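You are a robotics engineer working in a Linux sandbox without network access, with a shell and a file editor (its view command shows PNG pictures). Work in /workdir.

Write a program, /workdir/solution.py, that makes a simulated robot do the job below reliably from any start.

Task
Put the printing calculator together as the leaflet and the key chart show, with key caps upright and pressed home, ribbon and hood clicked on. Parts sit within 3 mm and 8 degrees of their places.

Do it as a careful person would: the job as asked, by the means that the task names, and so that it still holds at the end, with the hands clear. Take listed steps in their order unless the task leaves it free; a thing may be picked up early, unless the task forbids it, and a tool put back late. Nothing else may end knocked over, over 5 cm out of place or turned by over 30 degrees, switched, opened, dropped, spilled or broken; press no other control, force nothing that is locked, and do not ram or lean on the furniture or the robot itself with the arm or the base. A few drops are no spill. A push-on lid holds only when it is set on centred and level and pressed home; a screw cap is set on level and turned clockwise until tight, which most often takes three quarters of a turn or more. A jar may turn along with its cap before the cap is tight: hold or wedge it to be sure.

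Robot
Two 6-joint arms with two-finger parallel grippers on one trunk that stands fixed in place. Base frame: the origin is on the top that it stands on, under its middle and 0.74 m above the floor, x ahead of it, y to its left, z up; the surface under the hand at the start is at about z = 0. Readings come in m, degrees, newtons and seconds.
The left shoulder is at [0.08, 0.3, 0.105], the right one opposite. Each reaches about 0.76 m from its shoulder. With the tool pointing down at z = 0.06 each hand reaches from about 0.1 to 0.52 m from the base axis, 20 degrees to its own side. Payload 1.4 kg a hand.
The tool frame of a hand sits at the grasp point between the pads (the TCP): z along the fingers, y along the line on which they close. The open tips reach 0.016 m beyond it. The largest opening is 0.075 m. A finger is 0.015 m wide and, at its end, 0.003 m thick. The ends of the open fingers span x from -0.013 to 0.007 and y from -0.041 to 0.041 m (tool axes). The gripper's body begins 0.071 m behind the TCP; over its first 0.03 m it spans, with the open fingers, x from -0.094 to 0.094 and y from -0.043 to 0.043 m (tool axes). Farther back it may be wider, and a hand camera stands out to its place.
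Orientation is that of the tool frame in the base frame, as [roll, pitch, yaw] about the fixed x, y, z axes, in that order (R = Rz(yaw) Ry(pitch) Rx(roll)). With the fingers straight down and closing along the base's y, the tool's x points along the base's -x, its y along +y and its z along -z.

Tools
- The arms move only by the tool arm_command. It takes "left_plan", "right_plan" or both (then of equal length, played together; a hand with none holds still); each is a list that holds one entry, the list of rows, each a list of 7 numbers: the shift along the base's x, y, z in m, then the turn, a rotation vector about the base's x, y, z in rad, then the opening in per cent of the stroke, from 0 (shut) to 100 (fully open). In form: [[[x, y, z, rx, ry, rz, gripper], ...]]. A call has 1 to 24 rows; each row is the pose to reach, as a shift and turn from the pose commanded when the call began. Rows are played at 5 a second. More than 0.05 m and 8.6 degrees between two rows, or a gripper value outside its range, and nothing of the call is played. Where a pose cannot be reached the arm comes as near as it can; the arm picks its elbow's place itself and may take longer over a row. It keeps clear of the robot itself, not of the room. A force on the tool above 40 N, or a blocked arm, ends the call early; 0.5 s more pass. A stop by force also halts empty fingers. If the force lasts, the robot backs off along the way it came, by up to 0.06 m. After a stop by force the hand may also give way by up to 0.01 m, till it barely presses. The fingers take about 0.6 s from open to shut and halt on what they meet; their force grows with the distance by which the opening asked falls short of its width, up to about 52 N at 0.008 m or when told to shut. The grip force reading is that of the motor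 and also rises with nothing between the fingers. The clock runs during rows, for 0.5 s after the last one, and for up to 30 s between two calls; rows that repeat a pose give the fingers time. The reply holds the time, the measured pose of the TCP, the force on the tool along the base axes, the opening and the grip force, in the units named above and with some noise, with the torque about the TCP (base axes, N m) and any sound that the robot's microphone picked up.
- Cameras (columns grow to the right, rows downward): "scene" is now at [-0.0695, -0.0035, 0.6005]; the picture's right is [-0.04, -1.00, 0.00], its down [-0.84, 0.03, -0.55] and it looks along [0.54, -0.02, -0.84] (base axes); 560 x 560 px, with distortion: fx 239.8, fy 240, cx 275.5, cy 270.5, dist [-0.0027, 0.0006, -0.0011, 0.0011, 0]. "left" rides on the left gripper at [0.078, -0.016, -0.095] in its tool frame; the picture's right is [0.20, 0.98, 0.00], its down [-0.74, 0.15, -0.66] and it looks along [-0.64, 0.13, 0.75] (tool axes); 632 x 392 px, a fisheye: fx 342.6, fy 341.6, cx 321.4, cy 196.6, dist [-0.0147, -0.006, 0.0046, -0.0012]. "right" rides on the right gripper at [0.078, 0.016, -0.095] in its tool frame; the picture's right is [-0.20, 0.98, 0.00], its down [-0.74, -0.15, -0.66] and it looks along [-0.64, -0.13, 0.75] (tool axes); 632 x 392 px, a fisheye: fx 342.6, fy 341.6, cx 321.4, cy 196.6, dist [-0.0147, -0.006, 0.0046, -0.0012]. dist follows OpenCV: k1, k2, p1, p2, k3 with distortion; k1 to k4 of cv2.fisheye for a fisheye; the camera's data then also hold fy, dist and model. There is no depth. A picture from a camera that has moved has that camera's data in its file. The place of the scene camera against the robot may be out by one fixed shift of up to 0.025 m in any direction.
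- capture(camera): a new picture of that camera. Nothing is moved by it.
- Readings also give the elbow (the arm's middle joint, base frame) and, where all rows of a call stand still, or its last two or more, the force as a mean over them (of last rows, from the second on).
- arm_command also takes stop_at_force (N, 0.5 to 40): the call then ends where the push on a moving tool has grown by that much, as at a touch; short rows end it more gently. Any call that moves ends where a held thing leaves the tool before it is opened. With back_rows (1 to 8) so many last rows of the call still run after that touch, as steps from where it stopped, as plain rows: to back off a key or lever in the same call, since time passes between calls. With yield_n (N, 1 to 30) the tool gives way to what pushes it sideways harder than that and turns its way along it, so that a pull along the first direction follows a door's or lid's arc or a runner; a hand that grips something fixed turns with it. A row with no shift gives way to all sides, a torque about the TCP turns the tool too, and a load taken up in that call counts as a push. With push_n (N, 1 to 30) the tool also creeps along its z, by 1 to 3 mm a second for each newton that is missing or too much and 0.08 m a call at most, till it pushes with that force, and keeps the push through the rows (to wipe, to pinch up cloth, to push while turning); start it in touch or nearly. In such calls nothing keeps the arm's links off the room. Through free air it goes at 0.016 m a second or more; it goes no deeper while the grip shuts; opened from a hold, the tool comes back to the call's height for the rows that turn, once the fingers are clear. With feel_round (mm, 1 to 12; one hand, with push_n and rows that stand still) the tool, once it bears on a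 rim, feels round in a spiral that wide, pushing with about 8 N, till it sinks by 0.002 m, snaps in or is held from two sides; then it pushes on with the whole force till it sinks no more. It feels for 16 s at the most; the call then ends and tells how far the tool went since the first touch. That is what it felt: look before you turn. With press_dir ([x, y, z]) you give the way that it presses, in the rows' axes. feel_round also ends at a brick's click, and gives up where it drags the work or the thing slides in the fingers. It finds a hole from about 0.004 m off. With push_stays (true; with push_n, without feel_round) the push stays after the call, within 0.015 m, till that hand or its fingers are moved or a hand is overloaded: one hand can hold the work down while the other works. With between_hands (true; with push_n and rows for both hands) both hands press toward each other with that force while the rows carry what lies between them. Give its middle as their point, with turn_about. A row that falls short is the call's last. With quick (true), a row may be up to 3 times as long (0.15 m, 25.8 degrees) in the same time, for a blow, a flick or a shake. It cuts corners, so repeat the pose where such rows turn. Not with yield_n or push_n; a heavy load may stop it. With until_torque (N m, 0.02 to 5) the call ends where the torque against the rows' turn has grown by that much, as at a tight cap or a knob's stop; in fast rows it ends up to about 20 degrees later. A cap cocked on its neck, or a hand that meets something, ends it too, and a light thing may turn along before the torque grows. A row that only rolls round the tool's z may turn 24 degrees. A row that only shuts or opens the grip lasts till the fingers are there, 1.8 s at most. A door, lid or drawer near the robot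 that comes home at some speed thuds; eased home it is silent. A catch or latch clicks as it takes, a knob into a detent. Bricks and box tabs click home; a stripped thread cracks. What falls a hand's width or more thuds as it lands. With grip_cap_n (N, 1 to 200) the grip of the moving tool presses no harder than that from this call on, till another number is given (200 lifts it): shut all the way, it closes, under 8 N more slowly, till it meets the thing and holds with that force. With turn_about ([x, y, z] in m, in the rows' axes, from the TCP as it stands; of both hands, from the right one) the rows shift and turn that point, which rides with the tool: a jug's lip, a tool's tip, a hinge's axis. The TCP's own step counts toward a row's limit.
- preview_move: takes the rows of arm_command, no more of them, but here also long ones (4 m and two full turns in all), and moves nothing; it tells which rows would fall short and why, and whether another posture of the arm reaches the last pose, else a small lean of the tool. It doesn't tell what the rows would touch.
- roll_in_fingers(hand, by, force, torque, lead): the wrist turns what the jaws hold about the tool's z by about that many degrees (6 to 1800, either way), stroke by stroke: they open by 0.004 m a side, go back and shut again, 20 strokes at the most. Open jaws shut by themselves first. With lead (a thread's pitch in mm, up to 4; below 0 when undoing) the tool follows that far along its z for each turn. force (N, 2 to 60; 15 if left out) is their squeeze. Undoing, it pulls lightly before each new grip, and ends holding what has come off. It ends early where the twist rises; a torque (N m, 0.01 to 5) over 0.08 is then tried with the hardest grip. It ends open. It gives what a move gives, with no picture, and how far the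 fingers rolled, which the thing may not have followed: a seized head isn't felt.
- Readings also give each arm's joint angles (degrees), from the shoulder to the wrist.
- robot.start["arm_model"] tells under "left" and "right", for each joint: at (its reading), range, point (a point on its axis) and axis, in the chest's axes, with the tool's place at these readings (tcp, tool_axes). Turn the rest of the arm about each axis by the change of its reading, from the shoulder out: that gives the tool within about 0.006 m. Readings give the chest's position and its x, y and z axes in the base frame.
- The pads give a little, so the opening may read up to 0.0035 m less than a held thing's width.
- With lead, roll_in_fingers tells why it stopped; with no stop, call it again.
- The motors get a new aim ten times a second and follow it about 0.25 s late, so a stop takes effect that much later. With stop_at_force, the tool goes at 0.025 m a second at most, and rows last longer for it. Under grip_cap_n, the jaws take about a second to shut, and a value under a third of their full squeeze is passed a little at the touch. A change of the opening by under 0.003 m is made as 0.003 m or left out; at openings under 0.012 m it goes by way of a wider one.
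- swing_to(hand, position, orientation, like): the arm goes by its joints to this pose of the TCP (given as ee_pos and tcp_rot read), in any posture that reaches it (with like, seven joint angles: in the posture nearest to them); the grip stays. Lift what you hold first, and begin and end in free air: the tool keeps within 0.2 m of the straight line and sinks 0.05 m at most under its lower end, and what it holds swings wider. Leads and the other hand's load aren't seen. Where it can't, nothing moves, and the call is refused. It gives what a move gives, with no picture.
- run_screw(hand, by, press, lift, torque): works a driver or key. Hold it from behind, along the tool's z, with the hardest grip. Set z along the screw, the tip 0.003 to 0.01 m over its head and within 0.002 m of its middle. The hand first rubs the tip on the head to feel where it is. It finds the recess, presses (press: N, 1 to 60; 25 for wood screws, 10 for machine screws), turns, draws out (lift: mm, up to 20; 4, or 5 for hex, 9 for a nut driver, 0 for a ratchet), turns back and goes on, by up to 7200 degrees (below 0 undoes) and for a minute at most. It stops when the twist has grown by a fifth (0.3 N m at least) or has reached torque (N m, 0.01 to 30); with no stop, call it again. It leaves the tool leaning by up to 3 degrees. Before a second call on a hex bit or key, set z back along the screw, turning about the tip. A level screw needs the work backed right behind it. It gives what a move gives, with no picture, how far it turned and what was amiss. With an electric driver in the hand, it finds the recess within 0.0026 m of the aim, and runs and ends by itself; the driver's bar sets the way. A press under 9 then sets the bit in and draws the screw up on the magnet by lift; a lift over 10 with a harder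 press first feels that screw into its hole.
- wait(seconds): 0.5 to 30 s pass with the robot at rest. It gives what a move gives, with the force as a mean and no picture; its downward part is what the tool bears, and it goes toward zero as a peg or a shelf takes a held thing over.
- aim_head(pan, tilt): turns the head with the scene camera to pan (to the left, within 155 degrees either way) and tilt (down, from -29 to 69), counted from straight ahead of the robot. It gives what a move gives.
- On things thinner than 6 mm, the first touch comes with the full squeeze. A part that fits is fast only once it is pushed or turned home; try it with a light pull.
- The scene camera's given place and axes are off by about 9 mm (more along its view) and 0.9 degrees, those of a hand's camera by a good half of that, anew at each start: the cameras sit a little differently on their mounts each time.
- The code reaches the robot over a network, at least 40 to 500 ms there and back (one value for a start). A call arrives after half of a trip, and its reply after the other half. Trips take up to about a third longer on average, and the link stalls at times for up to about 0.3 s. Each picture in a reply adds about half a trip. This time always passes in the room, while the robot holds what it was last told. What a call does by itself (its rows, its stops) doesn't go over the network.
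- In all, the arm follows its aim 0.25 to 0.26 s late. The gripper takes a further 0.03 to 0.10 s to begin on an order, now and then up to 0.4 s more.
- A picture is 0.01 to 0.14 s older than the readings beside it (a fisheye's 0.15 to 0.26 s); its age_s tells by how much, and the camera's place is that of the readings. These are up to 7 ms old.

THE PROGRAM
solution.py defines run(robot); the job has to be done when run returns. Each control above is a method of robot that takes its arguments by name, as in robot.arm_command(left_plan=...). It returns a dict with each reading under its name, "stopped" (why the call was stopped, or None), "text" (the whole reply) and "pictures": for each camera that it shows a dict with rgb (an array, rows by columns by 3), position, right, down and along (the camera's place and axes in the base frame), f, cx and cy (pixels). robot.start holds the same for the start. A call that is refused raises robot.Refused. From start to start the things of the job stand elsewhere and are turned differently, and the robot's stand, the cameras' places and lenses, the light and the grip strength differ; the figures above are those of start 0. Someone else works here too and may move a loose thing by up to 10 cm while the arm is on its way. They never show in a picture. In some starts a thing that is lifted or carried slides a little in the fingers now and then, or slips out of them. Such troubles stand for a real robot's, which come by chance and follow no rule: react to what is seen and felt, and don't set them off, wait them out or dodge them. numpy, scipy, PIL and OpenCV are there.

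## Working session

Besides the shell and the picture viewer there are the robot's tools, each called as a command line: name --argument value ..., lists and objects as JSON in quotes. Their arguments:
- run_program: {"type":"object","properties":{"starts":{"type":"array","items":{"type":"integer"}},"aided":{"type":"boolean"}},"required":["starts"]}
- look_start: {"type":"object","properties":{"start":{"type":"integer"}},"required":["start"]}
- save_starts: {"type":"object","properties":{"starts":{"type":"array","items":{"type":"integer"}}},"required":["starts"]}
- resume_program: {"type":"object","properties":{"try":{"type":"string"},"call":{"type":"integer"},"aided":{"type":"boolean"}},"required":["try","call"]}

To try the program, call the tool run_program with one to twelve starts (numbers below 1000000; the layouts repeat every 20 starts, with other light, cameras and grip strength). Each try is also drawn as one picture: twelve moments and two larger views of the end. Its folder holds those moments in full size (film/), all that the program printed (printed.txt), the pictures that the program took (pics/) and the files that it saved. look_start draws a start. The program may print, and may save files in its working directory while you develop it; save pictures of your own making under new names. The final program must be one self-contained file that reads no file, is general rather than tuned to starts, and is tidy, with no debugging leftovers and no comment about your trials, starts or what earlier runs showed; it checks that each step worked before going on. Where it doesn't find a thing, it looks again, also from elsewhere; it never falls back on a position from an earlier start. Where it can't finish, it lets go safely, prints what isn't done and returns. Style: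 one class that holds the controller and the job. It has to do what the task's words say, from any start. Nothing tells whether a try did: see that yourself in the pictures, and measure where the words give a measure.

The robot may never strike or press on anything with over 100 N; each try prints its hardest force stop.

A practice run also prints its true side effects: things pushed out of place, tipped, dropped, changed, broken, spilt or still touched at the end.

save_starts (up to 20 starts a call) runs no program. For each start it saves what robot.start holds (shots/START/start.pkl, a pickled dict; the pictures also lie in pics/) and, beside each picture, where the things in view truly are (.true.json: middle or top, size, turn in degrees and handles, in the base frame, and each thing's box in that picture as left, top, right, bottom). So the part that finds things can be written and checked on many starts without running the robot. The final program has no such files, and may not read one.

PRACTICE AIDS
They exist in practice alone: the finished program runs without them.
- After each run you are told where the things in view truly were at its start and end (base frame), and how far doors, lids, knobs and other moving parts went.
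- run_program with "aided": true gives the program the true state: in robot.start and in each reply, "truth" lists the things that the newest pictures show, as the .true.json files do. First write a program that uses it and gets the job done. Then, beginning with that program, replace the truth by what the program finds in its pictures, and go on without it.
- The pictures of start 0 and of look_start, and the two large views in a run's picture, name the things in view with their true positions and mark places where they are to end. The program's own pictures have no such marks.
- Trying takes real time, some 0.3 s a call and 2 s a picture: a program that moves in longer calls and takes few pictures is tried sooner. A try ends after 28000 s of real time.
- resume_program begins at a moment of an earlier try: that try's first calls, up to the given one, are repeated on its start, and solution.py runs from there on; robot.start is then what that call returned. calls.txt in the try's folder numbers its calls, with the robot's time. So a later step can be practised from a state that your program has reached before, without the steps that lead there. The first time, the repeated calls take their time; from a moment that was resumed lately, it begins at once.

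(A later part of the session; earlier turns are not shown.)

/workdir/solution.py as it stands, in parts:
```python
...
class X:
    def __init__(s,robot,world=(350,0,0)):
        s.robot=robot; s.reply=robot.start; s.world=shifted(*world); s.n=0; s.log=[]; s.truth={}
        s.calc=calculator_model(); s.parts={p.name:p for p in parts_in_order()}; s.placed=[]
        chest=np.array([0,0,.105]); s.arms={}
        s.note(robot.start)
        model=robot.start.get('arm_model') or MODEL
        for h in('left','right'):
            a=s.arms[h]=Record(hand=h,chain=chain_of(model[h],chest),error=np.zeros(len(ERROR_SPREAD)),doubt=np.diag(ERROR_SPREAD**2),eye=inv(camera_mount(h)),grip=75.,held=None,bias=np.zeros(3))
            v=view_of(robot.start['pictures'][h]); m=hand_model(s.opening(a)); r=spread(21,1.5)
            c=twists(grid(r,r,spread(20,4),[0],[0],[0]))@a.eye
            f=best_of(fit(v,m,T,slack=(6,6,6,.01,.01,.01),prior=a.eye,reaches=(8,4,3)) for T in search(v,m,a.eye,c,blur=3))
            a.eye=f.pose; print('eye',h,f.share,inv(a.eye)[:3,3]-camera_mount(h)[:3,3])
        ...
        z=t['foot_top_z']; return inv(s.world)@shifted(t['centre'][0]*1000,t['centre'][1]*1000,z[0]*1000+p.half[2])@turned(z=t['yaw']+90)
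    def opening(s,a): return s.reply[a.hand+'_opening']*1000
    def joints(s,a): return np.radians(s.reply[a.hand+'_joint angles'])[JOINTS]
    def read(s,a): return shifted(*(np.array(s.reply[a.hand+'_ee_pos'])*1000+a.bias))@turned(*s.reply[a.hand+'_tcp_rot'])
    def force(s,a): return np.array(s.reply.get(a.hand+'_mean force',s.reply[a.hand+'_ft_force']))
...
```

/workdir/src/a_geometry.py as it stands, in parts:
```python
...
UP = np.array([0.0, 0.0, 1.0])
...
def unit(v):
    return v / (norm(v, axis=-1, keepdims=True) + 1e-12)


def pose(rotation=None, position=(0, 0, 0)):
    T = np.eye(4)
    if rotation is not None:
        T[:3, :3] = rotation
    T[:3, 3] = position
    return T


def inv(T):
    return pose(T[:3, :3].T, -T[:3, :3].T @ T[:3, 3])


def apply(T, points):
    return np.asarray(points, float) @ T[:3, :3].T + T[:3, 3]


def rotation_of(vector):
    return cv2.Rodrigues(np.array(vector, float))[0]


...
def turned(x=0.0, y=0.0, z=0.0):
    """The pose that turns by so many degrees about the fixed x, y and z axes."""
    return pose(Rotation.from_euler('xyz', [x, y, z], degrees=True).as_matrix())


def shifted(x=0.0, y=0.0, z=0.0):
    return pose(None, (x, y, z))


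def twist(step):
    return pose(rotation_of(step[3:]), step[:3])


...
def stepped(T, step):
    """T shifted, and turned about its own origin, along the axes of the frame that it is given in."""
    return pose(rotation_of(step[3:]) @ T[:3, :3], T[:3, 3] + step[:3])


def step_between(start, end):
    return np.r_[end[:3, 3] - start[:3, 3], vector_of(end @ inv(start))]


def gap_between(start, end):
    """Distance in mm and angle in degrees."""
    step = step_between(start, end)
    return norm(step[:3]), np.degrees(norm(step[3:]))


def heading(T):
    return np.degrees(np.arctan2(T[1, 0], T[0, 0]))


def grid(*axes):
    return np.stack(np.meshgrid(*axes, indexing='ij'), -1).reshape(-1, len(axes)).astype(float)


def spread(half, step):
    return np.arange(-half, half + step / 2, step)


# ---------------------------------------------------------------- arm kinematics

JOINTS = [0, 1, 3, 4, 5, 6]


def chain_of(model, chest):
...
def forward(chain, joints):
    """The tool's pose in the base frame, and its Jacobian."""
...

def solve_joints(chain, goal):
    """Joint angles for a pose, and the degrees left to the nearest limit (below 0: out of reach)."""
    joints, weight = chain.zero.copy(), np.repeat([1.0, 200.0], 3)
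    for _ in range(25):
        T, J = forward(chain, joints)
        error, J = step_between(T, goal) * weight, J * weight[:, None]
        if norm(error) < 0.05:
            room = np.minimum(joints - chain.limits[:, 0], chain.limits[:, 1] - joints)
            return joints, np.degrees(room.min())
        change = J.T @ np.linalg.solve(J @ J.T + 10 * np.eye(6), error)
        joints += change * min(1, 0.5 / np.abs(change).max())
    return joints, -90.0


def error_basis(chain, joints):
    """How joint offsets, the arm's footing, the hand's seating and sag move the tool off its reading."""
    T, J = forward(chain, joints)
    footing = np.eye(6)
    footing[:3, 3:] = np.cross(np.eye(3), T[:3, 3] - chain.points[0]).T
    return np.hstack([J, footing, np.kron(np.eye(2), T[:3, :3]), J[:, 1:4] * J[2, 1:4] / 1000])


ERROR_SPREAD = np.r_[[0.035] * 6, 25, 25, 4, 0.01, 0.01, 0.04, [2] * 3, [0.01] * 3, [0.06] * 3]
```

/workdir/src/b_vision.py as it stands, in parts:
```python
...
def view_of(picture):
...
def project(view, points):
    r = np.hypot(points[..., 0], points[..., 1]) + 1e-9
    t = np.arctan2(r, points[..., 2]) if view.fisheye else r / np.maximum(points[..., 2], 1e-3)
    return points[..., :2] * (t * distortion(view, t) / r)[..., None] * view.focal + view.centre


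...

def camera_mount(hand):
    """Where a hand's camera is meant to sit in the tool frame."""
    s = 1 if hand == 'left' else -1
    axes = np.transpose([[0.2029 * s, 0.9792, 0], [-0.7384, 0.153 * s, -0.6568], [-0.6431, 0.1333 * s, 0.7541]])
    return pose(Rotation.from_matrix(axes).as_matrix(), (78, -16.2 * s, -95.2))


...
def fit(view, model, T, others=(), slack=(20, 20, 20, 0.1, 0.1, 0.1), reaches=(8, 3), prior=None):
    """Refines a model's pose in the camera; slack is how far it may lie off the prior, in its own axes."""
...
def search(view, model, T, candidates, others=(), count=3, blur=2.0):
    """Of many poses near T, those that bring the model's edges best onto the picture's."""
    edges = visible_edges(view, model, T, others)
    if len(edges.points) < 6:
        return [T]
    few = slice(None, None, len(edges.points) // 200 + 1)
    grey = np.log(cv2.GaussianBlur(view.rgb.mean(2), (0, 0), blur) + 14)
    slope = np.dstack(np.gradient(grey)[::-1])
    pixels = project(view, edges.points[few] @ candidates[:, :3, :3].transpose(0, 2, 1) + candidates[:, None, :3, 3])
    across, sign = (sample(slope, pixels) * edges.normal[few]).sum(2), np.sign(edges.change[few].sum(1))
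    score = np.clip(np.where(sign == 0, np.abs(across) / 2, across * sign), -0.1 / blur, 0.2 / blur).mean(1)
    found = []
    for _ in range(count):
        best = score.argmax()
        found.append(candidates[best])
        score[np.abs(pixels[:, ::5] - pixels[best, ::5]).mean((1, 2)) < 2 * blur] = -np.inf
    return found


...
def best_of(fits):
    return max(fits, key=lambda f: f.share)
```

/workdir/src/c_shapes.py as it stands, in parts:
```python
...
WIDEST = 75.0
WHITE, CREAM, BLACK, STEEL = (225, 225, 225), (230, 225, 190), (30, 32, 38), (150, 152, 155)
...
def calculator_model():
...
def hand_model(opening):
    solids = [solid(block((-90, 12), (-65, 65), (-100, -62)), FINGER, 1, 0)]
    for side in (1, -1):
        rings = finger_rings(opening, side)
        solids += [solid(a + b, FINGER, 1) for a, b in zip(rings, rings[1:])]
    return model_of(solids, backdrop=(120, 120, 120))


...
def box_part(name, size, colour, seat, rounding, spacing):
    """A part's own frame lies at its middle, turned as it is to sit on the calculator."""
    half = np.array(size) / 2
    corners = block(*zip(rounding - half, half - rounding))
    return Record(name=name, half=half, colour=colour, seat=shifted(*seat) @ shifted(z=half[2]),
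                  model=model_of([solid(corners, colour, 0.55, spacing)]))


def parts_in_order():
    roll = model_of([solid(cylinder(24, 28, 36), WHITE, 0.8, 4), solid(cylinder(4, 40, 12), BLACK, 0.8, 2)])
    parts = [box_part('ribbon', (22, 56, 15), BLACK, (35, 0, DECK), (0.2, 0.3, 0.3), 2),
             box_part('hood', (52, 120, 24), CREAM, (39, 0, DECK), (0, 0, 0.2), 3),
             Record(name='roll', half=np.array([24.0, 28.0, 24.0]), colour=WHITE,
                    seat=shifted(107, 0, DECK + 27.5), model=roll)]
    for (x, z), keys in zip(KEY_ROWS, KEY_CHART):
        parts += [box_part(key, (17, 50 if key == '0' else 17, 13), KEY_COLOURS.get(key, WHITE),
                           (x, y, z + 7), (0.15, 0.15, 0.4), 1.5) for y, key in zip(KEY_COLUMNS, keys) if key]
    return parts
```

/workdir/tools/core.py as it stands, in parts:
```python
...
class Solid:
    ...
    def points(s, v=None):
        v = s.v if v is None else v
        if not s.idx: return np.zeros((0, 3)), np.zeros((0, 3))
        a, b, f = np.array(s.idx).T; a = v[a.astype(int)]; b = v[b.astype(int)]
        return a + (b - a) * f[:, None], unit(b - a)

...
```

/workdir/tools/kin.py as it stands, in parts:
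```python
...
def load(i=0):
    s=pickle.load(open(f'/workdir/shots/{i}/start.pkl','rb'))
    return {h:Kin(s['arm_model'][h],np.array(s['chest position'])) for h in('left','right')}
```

```bash
cd /workdir && cp solution.py scratch/sol009.py && python - <<'E'
import re
s=open('src/a_geometry.py').read()
s=s.replace('''def twist(step):
    return pose(rotation_of(step[3:]), step[:3])
''','''def downward(yaw=0.0, lean=0.0):
    """A tool that points down, with its camera on the near side and its fingers leaning away from it."""
    return turned(y=180 - lean, z=yaw)


def twist(step):
    return pose(rotation_of(step[3:]), step[:3])


def twists(steps):
    T = np.tile(np.eye(4), (len(steps), 1, 1))
    T[:, :3, :3], T[:, :3, 3] = Rotation.from_rotvec(steps[:, 3:]).as_matrix(), steps[:, :3]
    return T
''')
s=s.replace('''    return np.arange(-half, half + step / 2, step)
''','''    return np.arange(-half, half + step / 2, step)


def around(T, x=(0,), y=(0,), z=(0,), yaw=(0,)):
    """T with every combination of these shifts and turns, along its own axes."""
    return T @ twists(grid(x, y, z, [0], [0], np.radians(yaw)))
''')
open('src/a_geometry.py','w').write(s)
s=open('src/b_vision.py').read()
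s=re.sub(r'def twists\(steps\):.*?\n\n\n','',s,flags=re.S)
s=s.replace('''    pixels = project(view, edges.points[few] @ candidates[:, :3, :3].transpose(0, 2, 1) + candidates[:, None, :3, 3])
''','''    pixels = project(view, edges.points[few] @ candidates[:, :3, :3].transpose(0, 2, 1) + candidates[:, None, :3, 3])
''')
open('src/b_vision.py','w').write(s)
E
cat > src/e_job.py <<'E'
# ---------------------------------------------------------------- the job

TRAVEL_HEIGHT = 130.0


class CalculatorAssembly:
    """Finds the calculator and its loose parts with the cameras and fits the parts one by one."""

    def __init__(self, robot):
        self.robot, self.readings = robot, robot.start
        self.calculator, self.parts = calculator_model(), parts_in_order()
        self.world = np.eye(4)
        self.arms = [Record(hand=hand, side=side, grip=WIDEST, held=None, parked=False, eye=inv(camera_mount(side)),
                            chain=chain_of(robot.start['arm_model'][hand], np.array(robot.start['chest position'])),
                            error=np.zeros(len(ERROR_SPREAD)), doubt=np.diag(ERROR_SPREAD ** 2))
                     for hand, side in (('left', 1), ('right', -1))]

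    # ------------------------------------------------------------ readings

    def opening(self, arm):
        return self.readings[arm.hand + '_opening'] * 1000

    def joints(self, arm):
        return np.radians(self.readings[arm.hand + '_joint angles'])[JOINTS]

    def reading(self, arm):
        """The tool's pose in the base frame, as the motors tell it."""
        position = np.array(self.readings[arm.hand + '_ee_pos']) * 1000
        return shifted(*position) @ turned(*self.readings[arm.hand + '_tcp_rot'])

    def tool(self, arm):
        """Where the tool is believed to be."""
        return inv(self.world) @ stepped(self.reading(arm), error_basis(arm.chain, self.joints(arm)) @ arm.error)

    def aim_for(self, arm, goal):
        """The reading at which the tool will be at the goal, with the joint angles and the room that they leave."""
        joints, _ = solve_joints(arm.chain, self.world @ goal)
        aim = stepped(self.world @ goal, -error_basis(arm.chain, joints) @ arm.error)
        return Record(pose=aim, **dict(zip(('joints', 'room'), solve_joints(arm.chain, aim, joints))))

    # ------------------------------------------------------------ motion

    def command(self, arm, steps, **options):
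        rows = [[*map(float, step[:3] / 1000), *map(float, step[3:]), arm.grip / WIDEST * 100] for step in steps]
        self.readings = self.robot.arm_command(**{arm.hand + '_plan': [rows]}, **options)
        arm.parked = False

    def move(self, arm, *goals, pace=35.0):
        """Takes the tool along straight lines through the goals."""
        path, joints = [self.reading(arm)], self.joints(arm)
        for aim in [self.aim_for(arm, goal) for goal in goals]:
            stops = [aim.pose]
            if gap_between(path[-1], aim.pose)[1] > 45:
                halfway = forward(arm.chain, (joints + aim.joints) / 2)[0]
                stops.insert(0, pose(halfway[:3, :3], (path[-1][:3, 3] + aim.pose[:3, 3]) / 2))
            for stop in stops:
                distance, angle = gap_between(path[-1], stop)
                count = int(max(distance / pace, angle / 7.5)) + 1
                path += [stepped(path[-1], step_between(path[-1], stop) * (k + 1) / count) for k in range(count)]
            joints = aim.joints
        for first in range(0, len(path) - 1, 23):
            steps = [step_between(path[first], T) for T in path[first + 1:first + 24]]
            self.command(arm, steps + steps[-1:])

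    def within_reach(self, arm, goal):
        """The goal, leaning outward as far as the wrist needs to get there."""
        outward = goal[:3, 3] - apply(inv(self.world), arm.chain.points[0])
        for lean in np.radians(np.arange(0, 45, 4)):
            leaning = stepped(goal, np.r_[0, 0, 0, lean * unit(np.cross(outward, UP))])
            if self.aim_for(arm, leaning).room > 2:
                return leaning
        return None

    def travel(self, arm, goal):
        """Goes up, across above everything on the table, and down to the goal."""
        here = self.tool(arm)
        tops = [shifted(z=max(0, TRAVEL_HEIGHT - T[2, 3])) @ T for T in (here, goal)]
        self.move(arm, *[T for T in (self.within_reach(arm, top) for top in tops) if T is not None], goal)

    def park(self, arm):
        if not arm.parked:
            self.travel(arm, inv(self.world) @ shifted(260, 420 * arm.side, 150) @ downward(lean=10))
            arm.parked = True

    def make_way_for(self, arm):
        for other in self.arms:
            if other is not arm:
                self.park(other)

    # ------------------------------------------------------------ seeing

    def picture(self, camera):
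        return view_of(self.robot.capture(camera=camera)['pictures'][camera])

    def look(self, arm):
        """A picture from the hand, with the calculator's frame and whatever hides it placed in the camera."""
        view = self.picture(arm.hand)
        view.frame = arm.eye @ inv(self.tool(arm))
        view.hiding = [(hand_model(self.opening(arm)), arm.eye)]
        return view

    def find_calculator(self):
        view = view_of(self.robot.start['pictures']['scene'])
        for tilt in (55, 48, 62, None):
            ahead = inv(view.read) @ shifted(350)
            found = best_of(fit(view, self.calculator, T, slack=(40, 40, 15, 0.004, 0.004, 0.1), reaches=(5, 3))
                            for yaw in spread(24, 6)
                            for T in search(view, self.calculator, ahead @ turned(z=yaw),
                                            around(ahead, spread(150, 6), spread(240, 6), yaw=[yaw]), count=2, blur=1.5))
            if found.share > 0.6:
                T = view.read @ found.pose
                self.world = shifted(*T[:2, 3]) @ turned(z=heading(T))
                return
            if tilt is None:
                raise RuntimeError('the calculator is not to be seen')
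            for arm in self.arms:
                self.park(arm)
            self.robot.aim_head(pan=0, tilt=tilt)
            view = self.picture('scene')

    def calibrate_eye(self, arm, view):
        """Finds how the hand's camera sits on its mount, from the fingers in its picture."""
        hand, nominal = hand_model(self.opening(arm)), inv(camera_mount(arm.side))
        shifts = twists(grid(spread(21, 1.5), spread(21, 1.5), spread(20, 4), [0], [0], [0])) @ nominal
        found = best_of(fit(view, hand, T, slack=(6, 6, 6, 0.01, 0.01, 0.01), prior=nominal, reaches=(8, 4, 3))
                        for T in search(view, hand, nominal, shifts, blur=3))
        arm.eye = found.pose
        return found.share > 0.6

    def register(self, arm, view, doubt=8, learn=True):
        """Lines the view's frame up with the calculator in the picture, and learns the arm's errors from it."""
        hiding = view.hiding + [(part.model, view.frame @ part.seat) for part in self.parts if part.fitted]
        wide = doubt > 10
        shifts = spread(doubt, 3 if wide else 2)
        guesses = around(view.frame, shifts, shifts, *((spread(12, 6), spread(2, 2)) if wide else ()))
        found = best_of(fit(view, self.calculator, T, hiding, reaches=(8, 5, 3))
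                        for T in search(view, self.calculator, view.frame, guesses, hiding, 6 if wide else 1, 2.5))
        view.found = found
        if found.share < (0.6 if wide else 0.4) or found.count < 80:
            return False
        view.frame = found.pose
        if learn:
            H = error_basis(arm.chain, self.joints(arm))
            surprise = step_between(self.reading(arm), self.world @ inv(view.frame) @ arm.eye) - H @ arm.error
            gain = arm.doubt @ H.T @ np.linalg.inv(H @ arm.doubt @ H.T + np.diag(np.repeat([0.8, 0.003], 3) ** 2))
            arm.error, arm.doubt = arm.error + gain @ surprise, arm.doubt - gain @ H @ arm.doubt
            view.surprise = surprise
        return True

    def calibrate_arm(self, arm):
        """Looks at the calculator from several sides to learn where the hand truly is."""
        seen = 0
        for x, y, yaw in ((-80, 70, 0), (-40, 0, 0), (-50, 40, -80), (-110, 30, -20), (-60, 110, -50), (-100, 0, 0)):
            goal = self.within_reach(arm, shifted(x, y * arm.side, TRAVEL_HEIGHT) @ downward(yaw * arm.side))
            if goal is not None and seen < 3:
                self.travel(arm, goal)
                seen += self.register(arm, self.look(arm), doubt=10 if seen else 54)
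        if seen < 2:
            raise RuntimeError(f'the {arm.hand} hand does not see the calculator')
E
sed -i 's/^def camera_mount(hand):/def camera_mount(s):/; /    s = 1 if hand == .left. else -1/d; s/"""Where a hand.s camera is meant to sit in the tool frame."""/"""Where a hand'"'"'s camera is meant to sit in the tool frame; s is 1 on the left and -1 on the right."""/' src/b_vision.py
python - <<'E'
s=open('/workdir/src/a_geometry.py').read()
s=s.replace("def solve_joints(chain, goal):","def solve_joints(chain, goal, guess=None):").replace("joints, weight = chain.zero.copy(), np.repeat([1.0, 200.0], 3)","joints, weight = np.array(chain.zero if guess is None else guess), np.repeat([1.0, 200.0], 3)")
open('/workdir/src/a_geometry.py','w').write(s)
s=open('/workdir/src/c_shapes.py').read()
s=s.replace("seat=shifted(*seat) @ shifted(z=half[2]),","seat=shifted(*seat) @ shifted(z=half[2]), fitted=False,").replace("colour=WHITE,\n","colour=WHITE, fitted=False,\n")
open('/workdir/src/c_shapes.py','w').write(s)
E
cat > scratch/dev.py <<'E'


# ================= development only
import pickle, time, traceback
np.set_printoptions(suppress=True,linewidth=220,precision=2)
K=np.repeat([1,57.3],3)
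def show(T): return f'{T[:3,3]} {Rotation.from_matrix(T[:3,:3]).as_euler("xyz",degrees=True)}'
NAMES=dict(zero='0',one='1',two='2',three='3',four='4',five='5',six='6',seven='7',eight='8',nine='9',plus='+',minus='-',total='T',printer='hood',paper='roll',ribbon='ribbon')
class Spy:
    def __init__(s,robot):
        s.robot=robot; s.start=robot.start; s.Refused=robot.Refused; s.log=[]; s.n=0; s.views=[]
    def __getattr__(s,name):
        f=getattr(s.robot,name)
        def call(**k):
            s.n+=1; r=f(**k); s.log.append((s.n,name,k,r))
            extra=[l for l in r['text'].split('\n') if not l.startswith(('left_','right_','chest','head','clock','left joints','right joints','truth'))] if name!='capture' else []
            if r['stopped'] or extra: print('   #',s.n,name,str(r['stopped'])[:150],str(extra)[:300])
            return r
        return call
def spied(robot,body):
    spy=Spy(robot); job=CalculatorAssembly(spy); look=job.look; t0=time.process_time()
    def seen(arm):
        v=look(arm); v.n=spy.n; v.hand=arm.hand; v.eye=arm.eye; v.opening=job.opening(arm); v.kin=v.frame; v.held=arm.held and arm.held.name; v.fitted=[p.name for p in job.parts if p.fitted]; v.by=traceback.extract_stack()[-2].name
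        if spy.views: spy.views[-1]={k:x for k,x in vars(spy.views[-1]).items() if k not in('rgb','light','hiding')}
        spy.views.append(v); return v
    job.look=seen; job.spy=spy
    try: body(job)
    finally:
        if spy.views: spy.views[-1]={k:x for k,x in vars(spy.views[-1]).items() if k not in('rgb','light','hiding')}
        print('calls',spy.n,'pictures',len(spy.views),'cpu',round(time.process_time()-t0),'clock',job.readings['clock'])
        pickle.dump(dict(start=spy.start,log=spy.log,views=spy.views,world=job.world),open('log.pkl','wb'))
E
cat > scratch/e6.py <<'E'
def body(job):
    job.find_calculator(); print('world',show(job.world))
    for arm in job.arms: print(job.calibrate_eye(arm,view_of(job.robot.start['pictures'][arm.hand])),inv(arm.eye)[:3,3]-camera_mount(arm.side)[:3,3])
    for arm in job.arms:
        job.make_way_for(arm); n=len(job.spy.views); job.calibrate_arm(arm)
        for v in job.spy.views[n:]:
            v=v if isinstance(v,dict) else vars(v); print(arm.hand,round(v['found'].share,2),v['found'].count,v.get('surprise',np.zeros(6))*K)
        arm.grip=0
        for x,y in((-100,240),(30,240)):
            job.travel(arm,job.within_reach(arm,shifted(x,y*arm.side,TRAVEL_HEIGHT)@downward())); job.look(arm)
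        arm.grip=43
        job.travel(arm,job.within_reach(arm,shifted(*((-6,244) if arm.side>0 else(-95,-230)),55)@downward())); job.look(arm)
def run(robot): spied(robot,body)
E
cat > tools/mk.sh <<'E'
#!/bin/bash
cd /workdir; for f in src/*.py; do cat $f; [ $f != src/e_job.py ] && printf '\n\n'; done > solution.py; [ $# -gt 0 ] && cat scratch/dev.py "$@" >> solution.py; python -m py_compile solution.py
E
tools/mk.sh scratch/e6.py; tail -c 200 src/b_vision.py
```

```text
ppend(candidates[best])
        score[np.abs(pixels[:, ::5] - pixels[best, ::5]).mean((1, 2)) < 2 * blur] = -np.inf
    return found


def best_of(fits):
    return max(fits, key=lambda f: f.share)
```

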